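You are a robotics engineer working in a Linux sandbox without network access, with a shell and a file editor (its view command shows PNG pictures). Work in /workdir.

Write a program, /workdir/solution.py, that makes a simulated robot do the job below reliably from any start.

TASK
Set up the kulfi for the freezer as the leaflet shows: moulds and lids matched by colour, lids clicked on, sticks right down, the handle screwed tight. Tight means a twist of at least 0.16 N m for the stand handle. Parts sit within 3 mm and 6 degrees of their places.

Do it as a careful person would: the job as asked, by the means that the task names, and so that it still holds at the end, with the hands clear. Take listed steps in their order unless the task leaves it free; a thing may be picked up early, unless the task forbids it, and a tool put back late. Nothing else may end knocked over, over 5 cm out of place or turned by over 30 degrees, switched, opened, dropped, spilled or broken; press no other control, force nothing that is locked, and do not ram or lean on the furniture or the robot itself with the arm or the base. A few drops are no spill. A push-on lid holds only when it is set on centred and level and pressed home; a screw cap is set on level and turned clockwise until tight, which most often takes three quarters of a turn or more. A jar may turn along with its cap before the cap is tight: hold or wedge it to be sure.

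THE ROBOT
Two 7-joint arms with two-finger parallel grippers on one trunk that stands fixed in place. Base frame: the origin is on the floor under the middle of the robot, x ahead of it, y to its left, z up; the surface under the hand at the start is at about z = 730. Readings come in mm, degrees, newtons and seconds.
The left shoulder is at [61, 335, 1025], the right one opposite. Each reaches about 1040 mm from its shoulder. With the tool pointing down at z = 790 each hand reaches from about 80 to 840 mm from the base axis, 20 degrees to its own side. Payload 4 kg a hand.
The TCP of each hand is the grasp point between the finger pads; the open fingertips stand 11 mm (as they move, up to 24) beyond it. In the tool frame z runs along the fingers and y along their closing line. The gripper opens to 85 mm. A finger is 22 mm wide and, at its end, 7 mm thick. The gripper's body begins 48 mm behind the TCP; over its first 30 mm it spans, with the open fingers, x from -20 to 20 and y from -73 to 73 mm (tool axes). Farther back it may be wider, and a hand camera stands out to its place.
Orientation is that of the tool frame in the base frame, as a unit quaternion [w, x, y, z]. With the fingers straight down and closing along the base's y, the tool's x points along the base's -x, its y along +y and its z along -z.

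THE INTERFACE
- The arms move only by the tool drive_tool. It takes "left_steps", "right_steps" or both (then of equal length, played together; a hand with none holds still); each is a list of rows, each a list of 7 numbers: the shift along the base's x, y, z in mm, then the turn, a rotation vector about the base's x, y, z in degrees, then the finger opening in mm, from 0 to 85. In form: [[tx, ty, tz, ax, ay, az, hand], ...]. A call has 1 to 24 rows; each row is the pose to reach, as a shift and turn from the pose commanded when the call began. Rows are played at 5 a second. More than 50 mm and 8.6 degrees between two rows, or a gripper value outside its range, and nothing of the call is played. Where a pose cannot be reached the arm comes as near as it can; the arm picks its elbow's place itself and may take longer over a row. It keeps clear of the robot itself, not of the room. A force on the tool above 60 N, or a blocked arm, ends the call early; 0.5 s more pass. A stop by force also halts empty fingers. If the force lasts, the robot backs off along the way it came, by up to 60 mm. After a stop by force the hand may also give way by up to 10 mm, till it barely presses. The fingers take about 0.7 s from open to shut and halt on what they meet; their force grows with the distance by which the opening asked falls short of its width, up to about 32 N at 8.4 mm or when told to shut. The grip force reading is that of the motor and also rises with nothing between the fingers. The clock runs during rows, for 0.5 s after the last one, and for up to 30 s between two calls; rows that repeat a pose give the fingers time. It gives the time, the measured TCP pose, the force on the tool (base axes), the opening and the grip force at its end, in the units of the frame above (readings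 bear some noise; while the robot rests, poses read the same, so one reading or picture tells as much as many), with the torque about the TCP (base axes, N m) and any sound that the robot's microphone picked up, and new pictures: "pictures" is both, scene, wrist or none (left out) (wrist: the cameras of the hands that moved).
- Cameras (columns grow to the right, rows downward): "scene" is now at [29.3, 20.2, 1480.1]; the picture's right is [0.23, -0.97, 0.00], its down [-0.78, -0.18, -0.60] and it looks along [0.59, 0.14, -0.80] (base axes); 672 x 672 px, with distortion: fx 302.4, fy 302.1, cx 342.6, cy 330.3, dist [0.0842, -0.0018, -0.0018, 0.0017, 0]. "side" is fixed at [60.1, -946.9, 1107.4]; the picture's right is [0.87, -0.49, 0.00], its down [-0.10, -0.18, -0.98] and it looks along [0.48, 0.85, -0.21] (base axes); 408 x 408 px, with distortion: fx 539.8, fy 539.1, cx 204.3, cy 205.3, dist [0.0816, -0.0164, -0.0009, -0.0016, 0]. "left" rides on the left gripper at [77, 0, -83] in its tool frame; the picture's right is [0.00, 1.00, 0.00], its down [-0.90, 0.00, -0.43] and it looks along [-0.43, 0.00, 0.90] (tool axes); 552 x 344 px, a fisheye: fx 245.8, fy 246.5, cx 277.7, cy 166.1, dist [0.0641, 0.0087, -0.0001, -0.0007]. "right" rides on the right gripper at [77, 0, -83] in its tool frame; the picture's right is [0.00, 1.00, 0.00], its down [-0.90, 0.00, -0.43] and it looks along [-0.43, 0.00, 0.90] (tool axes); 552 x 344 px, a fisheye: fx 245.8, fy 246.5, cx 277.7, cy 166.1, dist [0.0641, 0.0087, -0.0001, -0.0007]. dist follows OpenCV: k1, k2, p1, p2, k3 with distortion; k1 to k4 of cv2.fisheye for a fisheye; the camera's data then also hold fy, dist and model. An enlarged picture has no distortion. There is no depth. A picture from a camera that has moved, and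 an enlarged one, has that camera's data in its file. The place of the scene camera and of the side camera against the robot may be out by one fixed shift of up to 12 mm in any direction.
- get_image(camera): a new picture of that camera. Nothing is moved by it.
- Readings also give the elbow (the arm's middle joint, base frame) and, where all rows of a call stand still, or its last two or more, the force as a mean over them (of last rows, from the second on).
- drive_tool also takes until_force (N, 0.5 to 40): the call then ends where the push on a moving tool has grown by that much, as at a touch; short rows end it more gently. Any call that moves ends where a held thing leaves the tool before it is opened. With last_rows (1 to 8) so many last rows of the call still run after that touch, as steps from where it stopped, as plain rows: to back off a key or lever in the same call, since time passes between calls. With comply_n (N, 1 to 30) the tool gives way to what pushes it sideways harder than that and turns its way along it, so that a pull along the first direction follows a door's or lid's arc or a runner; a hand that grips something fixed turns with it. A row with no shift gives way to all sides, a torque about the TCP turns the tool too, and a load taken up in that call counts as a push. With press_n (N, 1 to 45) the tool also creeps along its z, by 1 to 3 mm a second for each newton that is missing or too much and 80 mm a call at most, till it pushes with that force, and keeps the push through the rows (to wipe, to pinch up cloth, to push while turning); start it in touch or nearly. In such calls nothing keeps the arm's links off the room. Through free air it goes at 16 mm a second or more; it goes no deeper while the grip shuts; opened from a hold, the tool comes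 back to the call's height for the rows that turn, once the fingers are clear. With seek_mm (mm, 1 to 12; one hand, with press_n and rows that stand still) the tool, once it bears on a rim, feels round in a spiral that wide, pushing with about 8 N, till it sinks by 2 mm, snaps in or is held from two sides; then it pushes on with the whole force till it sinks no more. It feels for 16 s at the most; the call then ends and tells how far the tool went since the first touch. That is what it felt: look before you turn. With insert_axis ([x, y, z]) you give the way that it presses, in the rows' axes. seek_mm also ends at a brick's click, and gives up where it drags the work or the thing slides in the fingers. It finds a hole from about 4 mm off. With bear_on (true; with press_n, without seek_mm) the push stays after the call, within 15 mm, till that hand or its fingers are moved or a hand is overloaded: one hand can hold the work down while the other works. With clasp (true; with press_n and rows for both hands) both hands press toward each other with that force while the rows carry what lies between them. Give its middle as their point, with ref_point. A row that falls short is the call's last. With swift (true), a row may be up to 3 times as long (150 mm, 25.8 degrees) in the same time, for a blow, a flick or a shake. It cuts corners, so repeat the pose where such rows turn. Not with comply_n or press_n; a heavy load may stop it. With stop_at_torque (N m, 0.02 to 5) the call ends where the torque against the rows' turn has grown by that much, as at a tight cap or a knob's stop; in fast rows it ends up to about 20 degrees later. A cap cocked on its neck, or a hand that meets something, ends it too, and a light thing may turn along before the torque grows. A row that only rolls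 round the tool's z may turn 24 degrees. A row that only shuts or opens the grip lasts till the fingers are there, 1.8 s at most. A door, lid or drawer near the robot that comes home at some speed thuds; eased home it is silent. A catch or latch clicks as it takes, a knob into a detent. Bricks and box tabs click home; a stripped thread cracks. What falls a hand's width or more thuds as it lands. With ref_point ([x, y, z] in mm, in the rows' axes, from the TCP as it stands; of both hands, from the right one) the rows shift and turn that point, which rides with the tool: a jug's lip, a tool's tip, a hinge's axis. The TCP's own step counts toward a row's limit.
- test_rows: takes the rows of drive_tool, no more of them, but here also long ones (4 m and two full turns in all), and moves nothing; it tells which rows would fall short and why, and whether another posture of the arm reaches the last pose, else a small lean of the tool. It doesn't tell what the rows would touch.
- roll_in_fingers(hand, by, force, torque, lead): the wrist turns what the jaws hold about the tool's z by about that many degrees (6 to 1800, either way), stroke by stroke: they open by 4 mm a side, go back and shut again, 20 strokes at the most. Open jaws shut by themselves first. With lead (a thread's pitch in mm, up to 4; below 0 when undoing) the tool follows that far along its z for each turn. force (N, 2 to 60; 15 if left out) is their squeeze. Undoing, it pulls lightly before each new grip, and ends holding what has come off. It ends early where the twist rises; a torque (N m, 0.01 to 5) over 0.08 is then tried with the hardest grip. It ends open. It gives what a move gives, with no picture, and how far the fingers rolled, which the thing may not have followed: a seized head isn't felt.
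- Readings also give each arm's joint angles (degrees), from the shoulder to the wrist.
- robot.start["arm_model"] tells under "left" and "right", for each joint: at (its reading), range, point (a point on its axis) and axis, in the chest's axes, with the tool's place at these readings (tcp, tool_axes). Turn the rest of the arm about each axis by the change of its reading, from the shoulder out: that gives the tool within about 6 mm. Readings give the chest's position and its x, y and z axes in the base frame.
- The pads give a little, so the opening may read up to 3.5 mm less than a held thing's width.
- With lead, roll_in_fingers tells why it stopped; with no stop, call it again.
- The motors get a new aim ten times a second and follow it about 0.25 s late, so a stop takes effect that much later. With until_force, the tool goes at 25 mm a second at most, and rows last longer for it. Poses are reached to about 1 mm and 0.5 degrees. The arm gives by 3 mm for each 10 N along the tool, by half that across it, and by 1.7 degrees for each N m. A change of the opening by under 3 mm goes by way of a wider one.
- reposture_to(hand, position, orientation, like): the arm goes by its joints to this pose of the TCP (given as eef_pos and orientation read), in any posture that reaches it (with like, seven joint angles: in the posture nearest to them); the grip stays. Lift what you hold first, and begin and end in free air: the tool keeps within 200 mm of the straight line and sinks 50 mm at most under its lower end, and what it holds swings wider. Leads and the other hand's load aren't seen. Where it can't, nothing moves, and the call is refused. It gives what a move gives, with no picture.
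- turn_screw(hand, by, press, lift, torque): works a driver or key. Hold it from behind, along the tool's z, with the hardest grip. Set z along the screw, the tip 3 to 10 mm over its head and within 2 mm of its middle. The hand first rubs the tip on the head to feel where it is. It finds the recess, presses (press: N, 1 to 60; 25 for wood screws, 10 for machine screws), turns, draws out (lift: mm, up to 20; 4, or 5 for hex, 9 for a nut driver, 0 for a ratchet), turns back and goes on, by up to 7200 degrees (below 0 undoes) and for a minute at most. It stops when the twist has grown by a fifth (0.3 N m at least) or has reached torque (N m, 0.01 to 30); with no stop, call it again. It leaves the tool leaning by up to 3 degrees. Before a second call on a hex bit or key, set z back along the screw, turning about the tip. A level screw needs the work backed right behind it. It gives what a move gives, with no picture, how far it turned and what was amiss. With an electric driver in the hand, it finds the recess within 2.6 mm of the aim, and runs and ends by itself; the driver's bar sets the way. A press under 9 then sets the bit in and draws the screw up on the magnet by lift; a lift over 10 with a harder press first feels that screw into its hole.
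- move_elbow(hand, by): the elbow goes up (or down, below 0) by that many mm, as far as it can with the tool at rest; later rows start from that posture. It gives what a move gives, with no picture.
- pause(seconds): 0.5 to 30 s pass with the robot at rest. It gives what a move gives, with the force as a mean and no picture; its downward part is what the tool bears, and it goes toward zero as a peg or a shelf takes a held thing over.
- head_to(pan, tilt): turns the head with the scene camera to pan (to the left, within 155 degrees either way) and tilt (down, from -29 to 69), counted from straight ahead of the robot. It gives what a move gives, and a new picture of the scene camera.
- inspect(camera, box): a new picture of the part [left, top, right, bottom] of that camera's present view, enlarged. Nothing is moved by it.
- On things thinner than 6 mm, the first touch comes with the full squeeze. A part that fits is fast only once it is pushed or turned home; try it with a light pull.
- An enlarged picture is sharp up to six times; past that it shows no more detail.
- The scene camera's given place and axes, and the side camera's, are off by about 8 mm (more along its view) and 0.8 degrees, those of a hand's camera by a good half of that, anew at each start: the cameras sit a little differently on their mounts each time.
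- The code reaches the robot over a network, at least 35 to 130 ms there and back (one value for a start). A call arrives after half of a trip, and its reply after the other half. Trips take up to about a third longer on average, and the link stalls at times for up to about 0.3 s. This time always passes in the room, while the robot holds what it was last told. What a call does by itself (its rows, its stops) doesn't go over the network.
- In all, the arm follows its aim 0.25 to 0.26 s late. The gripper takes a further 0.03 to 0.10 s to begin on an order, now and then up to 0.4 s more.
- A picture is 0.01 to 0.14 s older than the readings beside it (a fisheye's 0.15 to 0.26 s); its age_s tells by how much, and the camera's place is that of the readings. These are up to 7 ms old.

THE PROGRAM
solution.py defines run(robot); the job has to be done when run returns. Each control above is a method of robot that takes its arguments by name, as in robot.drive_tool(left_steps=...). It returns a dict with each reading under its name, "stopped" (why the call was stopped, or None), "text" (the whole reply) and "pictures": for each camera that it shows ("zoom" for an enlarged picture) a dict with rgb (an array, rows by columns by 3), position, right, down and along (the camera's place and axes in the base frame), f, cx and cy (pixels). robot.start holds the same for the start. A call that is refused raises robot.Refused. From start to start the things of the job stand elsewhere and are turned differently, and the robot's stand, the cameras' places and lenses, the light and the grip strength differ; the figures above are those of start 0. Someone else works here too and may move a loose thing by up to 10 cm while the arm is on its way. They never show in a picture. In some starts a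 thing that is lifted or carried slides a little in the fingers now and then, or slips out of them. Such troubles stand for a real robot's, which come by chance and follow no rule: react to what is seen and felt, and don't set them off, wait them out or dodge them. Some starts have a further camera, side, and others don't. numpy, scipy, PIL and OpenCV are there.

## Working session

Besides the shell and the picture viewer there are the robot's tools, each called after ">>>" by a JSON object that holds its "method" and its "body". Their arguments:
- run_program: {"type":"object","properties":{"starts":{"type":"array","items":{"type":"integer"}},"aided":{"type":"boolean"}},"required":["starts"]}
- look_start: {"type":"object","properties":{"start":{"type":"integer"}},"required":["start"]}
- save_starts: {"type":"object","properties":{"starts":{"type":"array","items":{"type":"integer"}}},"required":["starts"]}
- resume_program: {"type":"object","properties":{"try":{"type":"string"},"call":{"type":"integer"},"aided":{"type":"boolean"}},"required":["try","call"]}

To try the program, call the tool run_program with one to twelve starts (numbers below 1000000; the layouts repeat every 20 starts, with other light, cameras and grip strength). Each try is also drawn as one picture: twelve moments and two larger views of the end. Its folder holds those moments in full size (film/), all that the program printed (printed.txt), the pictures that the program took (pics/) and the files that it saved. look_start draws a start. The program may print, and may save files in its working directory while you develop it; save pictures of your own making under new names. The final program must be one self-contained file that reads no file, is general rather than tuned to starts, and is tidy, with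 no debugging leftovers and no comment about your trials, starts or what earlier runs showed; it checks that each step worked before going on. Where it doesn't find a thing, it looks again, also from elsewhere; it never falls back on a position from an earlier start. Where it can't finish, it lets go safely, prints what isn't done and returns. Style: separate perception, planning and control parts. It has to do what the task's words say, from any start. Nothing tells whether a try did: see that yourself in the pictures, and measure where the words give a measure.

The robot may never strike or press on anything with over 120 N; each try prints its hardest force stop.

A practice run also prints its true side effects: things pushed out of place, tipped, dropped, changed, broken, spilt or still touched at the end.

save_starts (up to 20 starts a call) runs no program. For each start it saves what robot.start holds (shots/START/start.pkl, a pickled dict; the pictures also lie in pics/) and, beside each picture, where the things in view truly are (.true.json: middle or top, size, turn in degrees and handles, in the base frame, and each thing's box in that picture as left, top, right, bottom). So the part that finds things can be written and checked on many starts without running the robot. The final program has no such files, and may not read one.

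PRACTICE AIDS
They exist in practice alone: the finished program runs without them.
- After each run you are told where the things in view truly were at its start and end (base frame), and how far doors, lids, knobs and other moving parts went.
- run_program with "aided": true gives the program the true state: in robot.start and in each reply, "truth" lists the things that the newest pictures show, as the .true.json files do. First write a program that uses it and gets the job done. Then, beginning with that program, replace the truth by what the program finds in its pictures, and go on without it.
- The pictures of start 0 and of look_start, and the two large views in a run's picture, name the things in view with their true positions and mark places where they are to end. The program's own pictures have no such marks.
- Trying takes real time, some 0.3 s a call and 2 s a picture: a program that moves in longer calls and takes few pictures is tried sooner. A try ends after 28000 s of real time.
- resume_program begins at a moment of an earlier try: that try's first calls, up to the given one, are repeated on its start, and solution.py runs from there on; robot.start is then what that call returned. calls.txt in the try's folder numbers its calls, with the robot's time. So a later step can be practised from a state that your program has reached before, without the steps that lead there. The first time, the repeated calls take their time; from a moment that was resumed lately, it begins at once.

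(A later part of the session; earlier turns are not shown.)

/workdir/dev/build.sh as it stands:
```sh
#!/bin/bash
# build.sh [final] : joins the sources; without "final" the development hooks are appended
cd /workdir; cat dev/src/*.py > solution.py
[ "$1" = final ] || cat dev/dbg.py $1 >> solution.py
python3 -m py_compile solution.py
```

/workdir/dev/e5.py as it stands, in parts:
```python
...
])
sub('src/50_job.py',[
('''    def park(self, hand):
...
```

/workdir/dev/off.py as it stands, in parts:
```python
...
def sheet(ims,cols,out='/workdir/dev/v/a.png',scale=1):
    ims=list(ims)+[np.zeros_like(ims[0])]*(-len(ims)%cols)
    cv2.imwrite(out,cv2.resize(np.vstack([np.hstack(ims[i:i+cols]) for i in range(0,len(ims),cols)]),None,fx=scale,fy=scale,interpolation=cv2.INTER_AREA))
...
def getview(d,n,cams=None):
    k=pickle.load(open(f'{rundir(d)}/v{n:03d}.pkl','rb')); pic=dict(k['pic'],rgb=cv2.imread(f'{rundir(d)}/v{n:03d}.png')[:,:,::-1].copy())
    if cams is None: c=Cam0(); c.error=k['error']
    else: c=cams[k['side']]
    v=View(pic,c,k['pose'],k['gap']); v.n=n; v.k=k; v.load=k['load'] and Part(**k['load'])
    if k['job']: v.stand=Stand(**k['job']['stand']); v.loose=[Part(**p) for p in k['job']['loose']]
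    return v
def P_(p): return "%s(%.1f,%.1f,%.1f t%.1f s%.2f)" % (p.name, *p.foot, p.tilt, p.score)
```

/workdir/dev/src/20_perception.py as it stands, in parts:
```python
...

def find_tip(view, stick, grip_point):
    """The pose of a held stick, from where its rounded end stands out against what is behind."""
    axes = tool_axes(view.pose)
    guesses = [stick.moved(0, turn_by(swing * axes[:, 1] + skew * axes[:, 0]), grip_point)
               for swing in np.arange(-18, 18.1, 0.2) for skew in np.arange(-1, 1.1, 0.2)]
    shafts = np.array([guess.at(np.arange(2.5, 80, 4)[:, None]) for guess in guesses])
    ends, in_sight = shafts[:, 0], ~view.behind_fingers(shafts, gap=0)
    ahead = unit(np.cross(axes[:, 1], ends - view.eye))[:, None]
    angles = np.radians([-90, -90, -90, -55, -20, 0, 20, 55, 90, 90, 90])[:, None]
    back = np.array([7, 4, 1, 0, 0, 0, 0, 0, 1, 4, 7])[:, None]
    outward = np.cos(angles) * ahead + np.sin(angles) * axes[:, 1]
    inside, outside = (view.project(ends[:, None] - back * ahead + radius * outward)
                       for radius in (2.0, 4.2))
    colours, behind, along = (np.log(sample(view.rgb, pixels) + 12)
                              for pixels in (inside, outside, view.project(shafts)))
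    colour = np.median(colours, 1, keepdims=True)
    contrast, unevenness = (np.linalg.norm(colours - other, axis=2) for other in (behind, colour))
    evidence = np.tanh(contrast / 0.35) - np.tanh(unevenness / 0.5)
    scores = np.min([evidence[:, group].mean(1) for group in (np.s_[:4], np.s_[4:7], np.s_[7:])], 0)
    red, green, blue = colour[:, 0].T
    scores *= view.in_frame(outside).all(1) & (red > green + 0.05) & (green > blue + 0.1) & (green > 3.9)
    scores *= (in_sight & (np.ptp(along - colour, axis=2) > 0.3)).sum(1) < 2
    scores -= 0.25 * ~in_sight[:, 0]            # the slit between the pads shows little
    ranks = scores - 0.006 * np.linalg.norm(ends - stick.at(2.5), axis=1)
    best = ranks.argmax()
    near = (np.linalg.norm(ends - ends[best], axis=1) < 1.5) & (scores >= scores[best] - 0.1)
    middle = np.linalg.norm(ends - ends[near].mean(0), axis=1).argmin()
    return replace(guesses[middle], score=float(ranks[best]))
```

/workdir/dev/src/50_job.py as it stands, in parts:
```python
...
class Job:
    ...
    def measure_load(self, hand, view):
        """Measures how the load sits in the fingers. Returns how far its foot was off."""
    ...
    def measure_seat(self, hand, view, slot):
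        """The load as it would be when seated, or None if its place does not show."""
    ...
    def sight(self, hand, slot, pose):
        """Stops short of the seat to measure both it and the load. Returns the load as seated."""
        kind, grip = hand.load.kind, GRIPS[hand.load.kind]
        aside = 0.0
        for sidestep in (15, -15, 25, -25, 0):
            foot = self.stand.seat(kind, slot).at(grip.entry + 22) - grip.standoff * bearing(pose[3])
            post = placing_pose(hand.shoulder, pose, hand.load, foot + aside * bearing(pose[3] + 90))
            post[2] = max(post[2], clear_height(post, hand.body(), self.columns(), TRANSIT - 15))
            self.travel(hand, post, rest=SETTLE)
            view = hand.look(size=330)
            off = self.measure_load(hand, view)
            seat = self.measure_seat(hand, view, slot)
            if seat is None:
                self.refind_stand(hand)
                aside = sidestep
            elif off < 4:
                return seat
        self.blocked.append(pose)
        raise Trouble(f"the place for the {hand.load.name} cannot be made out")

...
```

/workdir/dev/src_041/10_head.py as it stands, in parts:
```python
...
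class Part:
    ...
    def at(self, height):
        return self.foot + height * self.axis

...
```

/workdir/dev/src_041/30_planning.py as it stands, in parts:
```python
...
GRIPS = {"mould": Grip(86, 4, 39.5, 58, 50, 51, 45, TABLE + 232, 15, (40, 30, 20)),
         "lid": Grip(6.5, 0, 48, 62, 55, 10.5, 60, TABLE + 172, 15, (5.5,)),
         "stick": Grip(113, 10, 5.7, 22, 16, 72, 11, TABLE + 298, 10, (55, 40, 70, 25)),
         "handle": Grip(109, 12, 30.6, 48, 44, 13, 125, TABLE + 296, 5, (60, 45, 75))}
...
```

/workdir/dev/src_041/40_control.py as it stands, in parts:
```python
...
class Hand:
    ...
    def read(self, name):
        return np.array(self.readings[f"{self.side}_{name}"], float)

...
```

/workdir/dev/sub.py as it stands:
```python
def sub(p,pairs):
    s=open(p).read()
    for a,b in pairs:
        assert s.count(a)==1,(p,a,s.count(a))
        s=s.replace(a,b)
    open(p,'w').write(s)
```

View /workdir/dev/v/a.png

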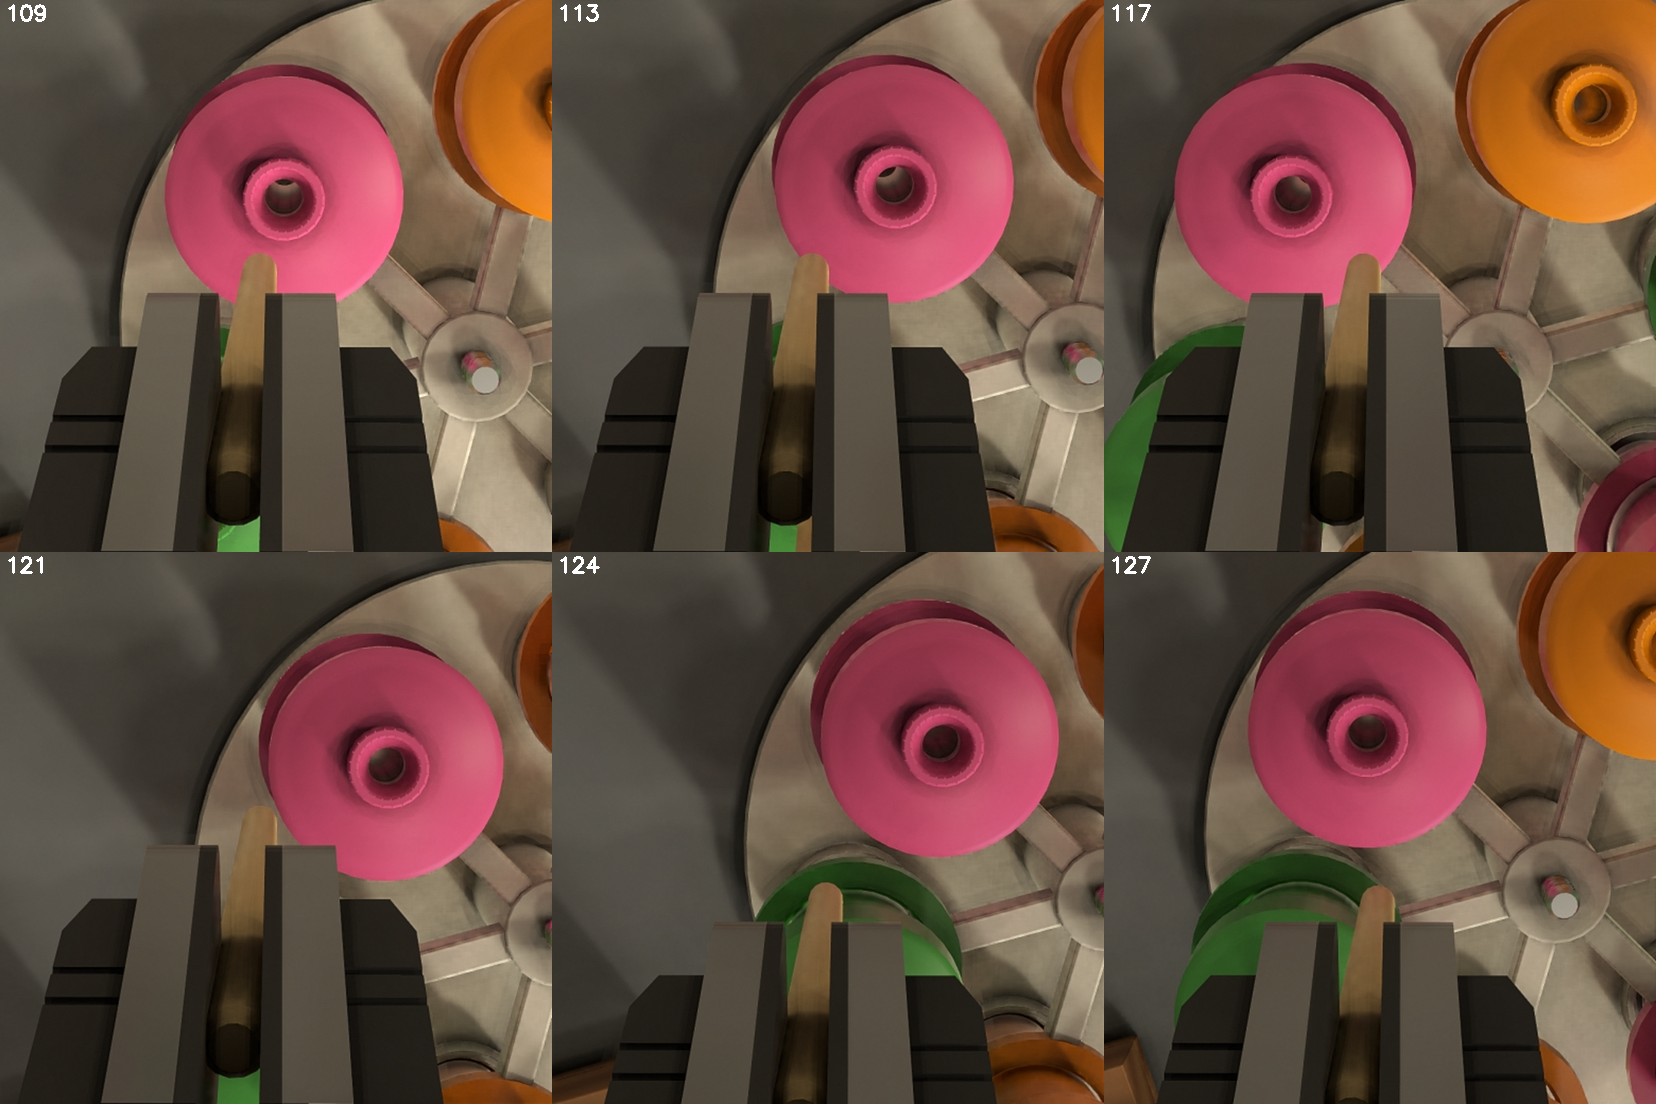

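```bash
cd /workdir; cat dev/sub.py; cat > dev/t35.py <<'E'
from sub import sub
sub('50_job.py','''            off = self.measure_load(hand, view)
            seat = self.measure_seat(hand, view, slot)
''','''            load_shows = kind != "stick" or not aside      # a stick's tip needs the lid behind it
            off = self.measure_load(hand, view) if load_shows else 0.0
            seat = self.measure_seat(hand, view, slot)
''')
E
dev/py t35.py; grep -n -A22 "def sight" dev/src/50_job.py
```

```text
def sub(p,pairs):
    s=open(p).read()
    for a,b in pairs:
        assert s.count(a)==1,(p,a,s.count(a))
        s=s.replace(a,b)
    open(p,'w').write(s)
272:    def sight(self, hand, slot, pose):
273-        """Stops short of the seat to measure both it and the load. Returns the load as seated."""
274-        kind, grip = hand.load.kind, GRIPS[hand.load.kind]
275-        aside = 0.0
276-        for sidestep in (15, -15, 25, -25, 0):
277-            foot = self.stand.seat(kind, slot).at(grip.entry + 22) - grip.standoff * bearing(pose[3])
278-            post = placing_pose(hand.shoulder, pose, hand.load, foot + aside * bearing(pose[3] + 90))
279-            post[2] = max(post[2], clear_height(post, hand.body(), self.columns(), TRANSIT - 15))
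280-            self.travel(hand, post, rest=SETTLE)
281-            view = hand.look(size=330)
282-            off = self.measure_load(hand, view)
283-            seat = self.measure_seat(hand, view, slot)
284-            if seat is None:
285-                self.refind_stand(hand)
286-                aside = sidestep
287-            elif off < 4:
288-                return seat
289-        self.blocked.append(pose)
290-        raise Trouble(f"the place for the {hand.load.name} cannot be made out")
291-
292-    def insert(self, hand, seat, pose, feel):
293-        """Lowers the load into its seat. Returns whether it got right down."""
294-        grip = GRIPS[seat.kind]Traceback (most recent call last):
  File "/workdir/dev/t35.py", line 2, in <module>
    sub('50_job.py','''            off = self.measure_load(hand, view)
    ~~~^^^^^^^^^^^^^^^^^^^^^^^^^^^^^^^^^^^^^^^^^^^^^^^^^^^^^^^^^^^^^^^
                seat = self.measure_seat(hand, view, slot)
                ^^^^^^^^^^^^^^^^^^^^^^^^^^^^^^^^^^^^^^^^^^
    ...<2 lines>...
                seat = self.measure_seat(hand, view, slot)
                ^^^^^^^^^^^^^^^^^^^^^^^^^^^^^^^^^^^^^^^^^^
    ''')
    ^^^^
TypeError: sub() takes 2 positional arguments but 3 were given
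```

```bash
cd /workdir; cat > dev/t35.py <<'E'
from sub import sub
sub('src/50_job.py',[('''            off = self.measure_load(hand, view)
            seat = self.measure_seat(hand, view, slot)
''','''            load_shows = kind != "stick" or not aside       # a stick's tip needs the lid behind it
            off = self.measure_load(hand, view) if load_shows else 0.0
            seat = self.measure_seat(hand, view, slot)
''')])
E
dev/py t35.py; grep -n -A20 "def sight" dev/src/50_job.py; for r in runs/03[5-9]* runs/042*; do [ -f $r/log.txt ] && { echo -n "$r: "; grep "HELD .* stick" $r/log.txt | sed 's/.* s\(-\?[0-9.]*\)) foot off (tool) \[\(.*\)\] turn.*/\1/' | tr '\n' ' '; echo; }; done
```

```text
272:    def sight(self, hand, slot, pose):
273-        """Stops short of the seat to measure both it and the load. Returns the load as seated."""
274-        kind, grip = hand.load.kind, GRIPS[hand.load.kind]
275-        aside = 0.0
276-        for sidestep in (15, -15, 25, -25, 0):
277-            foot = self.stand.seat(kind, slot).at(grip.entry + 22) - grip.standoff * bearing(pose[3])
278-            post = placing_pose(hand.shoulder, pose, hand.load, foot + aside * bearing(pose[3] + 90))
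279-            post[2] = max(post[2], clear_height(post, hand.body(), self.columns(), TRANSIT - 15))
280-            self.travel(hand, post, rest=SETTLE)
281-            view = hand.look(size=330)
282-            load_shows = kind != "stick" or not aside       # a stick's tip needs the lid behind it
283-            off = self.measure_load(hand, view) if load_shows else 0.0
284-            seat = self.measure_seat(hand, view, slot)
285-            if seat is None:
286-                self.refind_stand(hand)
287-                aside = sidestep
288-            elif off < 4:
289-                return seat
290-        self.blocked.append(pose)
291-        raise Trouble(f"the place for the {hand.load.name} cannot be made out")
292-
runs/035_start41: 0.51 0.61 0.78 0.62 0.54 0.55 
runs/035_start45: 0.66 0.63 0.56 0.45 0.67 0.73 0.63 0.34 0.39 0.39 0.41 
runs/036_start41: 
runs/036_start45: 
runs/037_start41: 0.53 0.64 0.66 0.67 0.80 0.62 0.77 0.62 0.54 
runs/037_start45: 
runs/038_start45: 0.63 0.61 0.51 0.61 0.56 0.17 
runs/038_start48: 0.63 0.54 0.64 0.39 0.79 0.78 0.61 
runs/038_start49: 0.74 0.53 0.75 0.61 0.65 0.57 
runs/038_start50: 0.59 0.66 0.72 0.70 0.34 -0.07 
runs/038_start51: 0.63 0.71 0.64 0.73 0.39 0.40 
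runs/038_start52: 0.62 0.60 0.72 0.66 0.67 0.62 
runs/042_start74: 0.39 0.47 0.53 0.57 0.42 0.45 0.32 0.49 0.41 0.32 0.32 0.17 0.26 0.05 0.07 0.21 0.37 0.10 0.26 -0.08 0.12 
runs/042_start82: 0.71 0.78 0.71 0.69 0.71 0.79 0.35 0.25 0.30 0.38 0.28 0.23 0.26 0.13 0.62 0.73 0.75 0.70 0.82 0.72 0.80 0.65 0.18 0.16 0.16 0.47 0.26 0.15 0.11 0.17 0.53 
```

```bash
cd /workdir; W=200 dev/lg.sh 042_start82 1500 1665 | grep -E "HELD|PUTIN|TRUTH|insert|put_back|pick|Trouble" | head -70; cat > dev/t34.py <<'E'
from off import *
import inspect
src=open('/workdir/dev/src/20_perception.py').read()
src=src[src.index('def find_tip'):].replace('def find_tip','def dbg_tip').replace('    return replace(guesses[middle]','''    print(' contrast',contrast[best],'\\n uneven',unevenness[best],'\\n in_sight',in_sight[best].astype(int),'\\n colour',np.exp(colour[best,0])-12)
    dbg_tip.pts=(inside[best],outside[best])
    return replace(guesses[middle]''')
exec(src)
ims=[]
for n in (109,113,117,121,124,127):
    v=getview('042_start82',n)
    held=v.load
    print(n)
    r=dbg_tip(v,held,held.at(GRIPS['stick'].height))
    print(n,P_(held),P_(r))
    k=4
    im=cv2.resize(v.picture['rgb'][:,:,::-1].copy(),None,fx=k,fy=k)
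    for pts,c in zip(dbg_tip.pts,((255,255,0),(0,0,255))):
        for q in pts: cv2.circle(im,tuple(int(x) for x in (q+.5)*k),3,c,-1)
    c=(dbg_tip.pts[0].mean(0)*k).astype(int)
    im=im[max(0,c[1]-200):max(0,c[1]-200)+400,c[0]-200:c[0]+200].copy()
    cv2.putText(im,str(n),(5,20),0,0.7,(255,255,255),2)
    ims.append(im)
sheet(ims,3)
E
dev/py t34.py
```

```text
1170.6 TRUTH call 537 stick(733,118,919 y-45 t0)
1174.3 HELD 188 stick(733.1,117.9,857.4 t0.5 s0.16) foot off (tool) [-1.1 -0.4 -0.4] turn [ 0.2 -0.6 0.1]
1174.3 TRUTH call 541 stick(581,123,1012 y-50 t0)
1178.3 TRUTH call 543 stick(746,153,918 y-45 t0)
1182.0 HELD 192 stick(763.3,149.8,857.3 t8.9 s0.47) foot off (tool) [16.1 -1.9 5.1] turn [0.9 8.6 0.4]
1182.0 TRUTH call 547 stick(579,121,1017 y-50 t0)
1185.9 TRUTH call 549 stick(724,106,922 y-45 t9)
1190.3 HELD 196 stick(718.8,106.9,859.6 t7.0 s0.26) foot off (tool) [-13.2 1.9 -4. ] turn [-0.9 -7. -0.3]
1190.3 >> insert left stick(750.1,125.6,760.0 t0.0 s0.00) [746.4 126.9 882.4 -16.9 20. 0. ]
1194.5 TRUTH call 555 stick(742,128,889 y-45 t9)
1196.0 << insert 
1198.2 HELD 199 stick(722.1,133.5,858.7 t8.9 s0.15) foot off (tool) [-16.9 0.7 -5.4] turn [-0.3 -9. -0.2]
1198.2 >> insert left stick(750.0,125.7,760.0 t0.0 s0.00) [746.4 126.9 882.4 -16.9 20. 0. ]
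1198.2 TRUTH call 560 stick(742,128,916 y-45 t9)
1202.2 TRUTH call 562 stick(740,126,889 y-45 t9)
1203.7 << insert 
1205.9 HELD 202 stick(719.8,135.8,860.4 t10.5 s0.11) foot off (tool) [-19. 0.4 -6.4] turn [ -0.1 -10.1 -0.2]
1205.9 >> insert left stick(749.7,125.4,760.0 t0.0 s0.00) [746.4 126.9 882.4 -16.9 20. 0. ]
1211.7 TRUTH call 571 stick(742,128,899 y-45 t9)
1215.1 TRUTH call 574 stick(719,125,811 y-37 t21)
1236.5 TRUTH call 575 stick(719,125,816 y-37 t21)
1237.6 << insert 
1237.6 TRUTH call 576 stick(726,130,921 y-35 t13)
1240.2 HELD 205 stick(712.3,134.3,860.7 t12.9 s0.17) foot off (tool) [-23.7 0.4 -8.5] turn [ -0.1 -12.7 -0.2]
1240.2 >> insert left stick(750.0,126.0,760.0 t0.0 s0.00) [746.4 126.9 882.4 -16.9 20. 0. ]
1240.2 TRUTH call 580 stick(739,128,917 y-35 t13)
1242.9 TRUTH call 581 stick(740,129,899 y-35 t13)
1247.1 TRUTH call 585 stick(739,128,886 y-35 t14)
1248.8 TRUTH call 586 stick(719,131,807 y-35 t22)
1257.4 TRUTH call 587 stick(719,130,817 y-36 t22)
1258.7 << insert 
1258.7 !! put_in Trouble the stick does not go into its place
1258.7 >> put_back left
1258.7 TRUTH call 588 stick(693,35,822 y-55 t0) stick(537,-204,834 y-76 t13) pink mould(748,127,779 y3 t0)
1262.9 TRUTH call 589 stick(538,-205,819 y-76 t13)
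1264.7 TRUTH call 590 stick(535,-197,790 y-74 t18)
1277.5 TRUTH call 592 stick(364,-242,453 y-115 t24)
1278.5 TRUTH call 593 stick(277,-251,3 y75 t90)
1279.8 << put_back 
109
 contrast [0.1  0.5  0.55 0.54 0.52 0.48 0.49 0.52 0.63 0.67 1.24] 
 uneven [0.08 0.12 0.05 0.05 0.03 0.02 0.06 0.04 0.08 0.07 1.54] 
 in_sight [0 0 0 0 0 0 0 0 0 0 0 0 0 0 0 0 0 0 0 0] 
 colour [157.69 114.87  77.44]
109 stick(741.5,132.0,856.3 t0.3 s1.00) stick(741.5,132.0,856.3 t0.3 s0.35)
113
 contrast [0.22 0.28 0.22 0.3  0.21 0.49 0.13 0.07 0.43 1.6  1.53] 
 uneven [0.03 0.01 0.07 0.1  0.02 0.06 0.02 0.03 0.05 0.   0.05] 
 in_sight [0 0 0 0 0 0 0 0 0 0 0 0 0 0 0 0 0 0 0 0] 
 colour [140.66 107.96  71.95]
113 stick(742.3,143.5,856.3 t0.2 s0.35) stick(741.3,145.7,856.3 t1.2 s0.25)
117
 contrast [0.17 0.66 0.65 0.66 0.66 0.64 0.64 0.73 0.37 0.45 1.11] 
 uneven [0.06 0.1  0.05 0.02 0.03 0.03 0.04 0.06 0.1  0.04 1.52] 
 in_sight [0 0 0 0 0 0 0 0 0 0 0 0 0 0 0 0 0 0 0 0] 
 colour [143.81 103.59  68.79]
117 stick(735.2,114.3,857.1 t0.0 s0.35) stick(735.3,114.6,857.1 t0.2 s0.30)
121
 contrast [0.03 0.02 0.59 2.09 0.43 0.22 0.26 1.41 0.47 0.46 0.53] 
 uneven [0.03 0.02 0.   0.04 0.09 0.13 0.11 0.07 0.84 0.23 0.13] 
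 in_sight [1 1 1 1 1 1 1 1 1 1 1 1 0 0 0 0 0 0 0 0] 
 colour [117.81  96.3   77.72]
121 stick(750.7,151.3,860.1 t0.3 s0.30) stick(764.0,149.2,861.0 t7.1 s0.38)
124
 contrast [0.87 1.24 1.87 1.47 1.41 1.4  1.44 1.75 1.34 0.96 0.38] 
 uneven [0.02 0.1  0.07 0.07 0.04 0.01 0.07 0.08 0.06 0.05 1.56] 
 in_sight [0 0 0 0 0 0 0 0 0 0 0 0 0 0 0 0 0 0 0 0] 
 colour [126.8   95.56  62.34]
124 stick(747.7,151.9,858.3 t0.2 s0.38) stick(734.1,154.5,859.1 t7.0 s0.28)
127
 contrast [0.64 0.7  0.36 1.47 1.43 0.94 0.04 0.1  0.33 1.57 1.47] 
 uneven [0.05 0.03 0.17 0.68 0.03 0.09 0.06 0.06 0.11 0.04 0.06] 
 in_sight [0 0 0 0 0 0 0 0 0 0 0 0 0 0 0 0 0 0 0 0] 
 colour [127.14  93.68  62.6 ]
127 stick(738.7,128.8,858.4 t0.1 s0.38) stick(723.1,132.8,859.5 t8.3 s0.23)
```

View /workdir/dev/v/a.png

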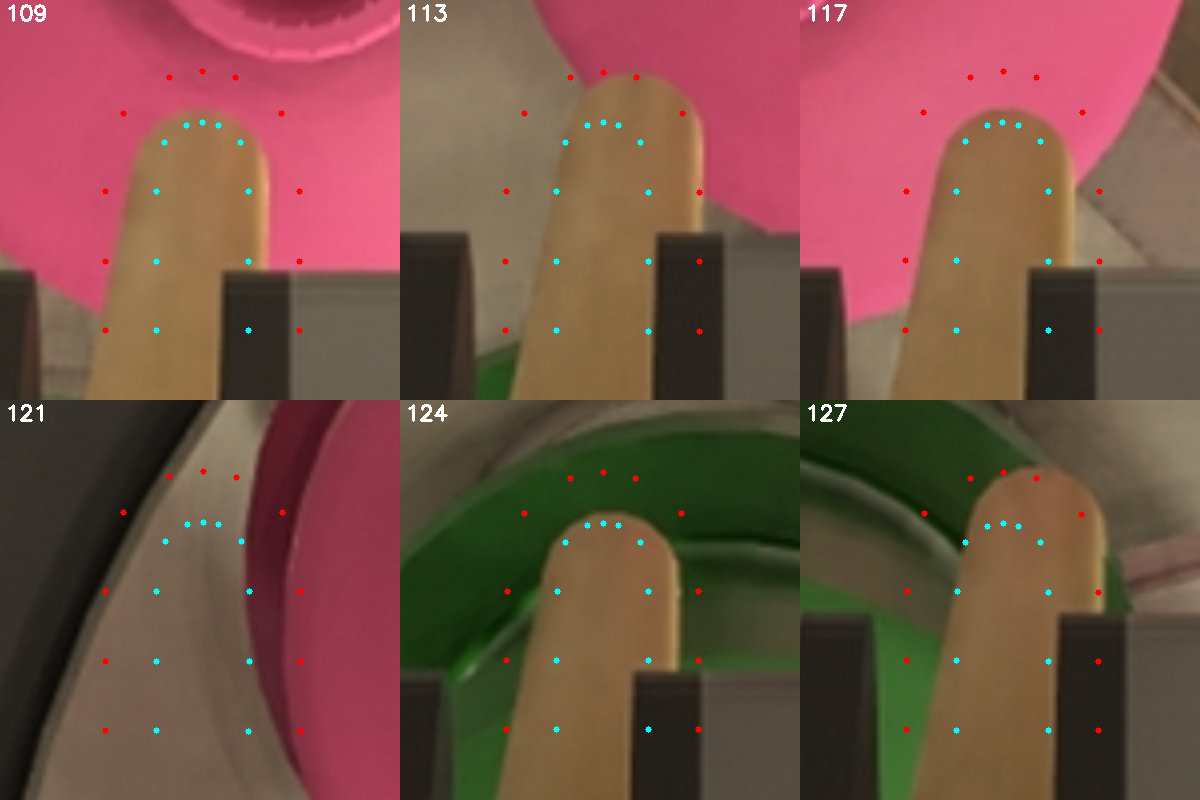

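```bash
cd /workdir; dev/py sim1.py 2>&1 | tail -5; dev/build.sh final; cp solution.py dev/final_043.py; rm -rf dev/src_043; cp -r dev/src dev/src_043; grep -nE "truth|pickle|_log|open\(|imwrite" solution.py; awk 'length>110' solution.py | wc -l; wc -l solution.py; tail -3 solution.py
```

```text
   [ 610. -130. 1030.    0.   10.   -0.] [-47.76   0.   112.41] [ 0.42 -0.   -0.91]
hand over handle(548.3,10.3,771.0 t87.5 s0.86) [579.33 -37.26 787.99 123.09 -12.5    0.  ] (array([ 592.15,  -48.79,  948.26, -101.26,  -49.05,  -14.77]), 4.494556860024408)
   [ 610.  130. 1030.    0.   10.    0.] [-28.21  -0.   117.29] [ 0.26  0.   -0.97]
Done. The handle is tightened to 0.50 N m.
258 1982
0
1986 solution.py

def run(robot):
    Job(robot).do_all()
```

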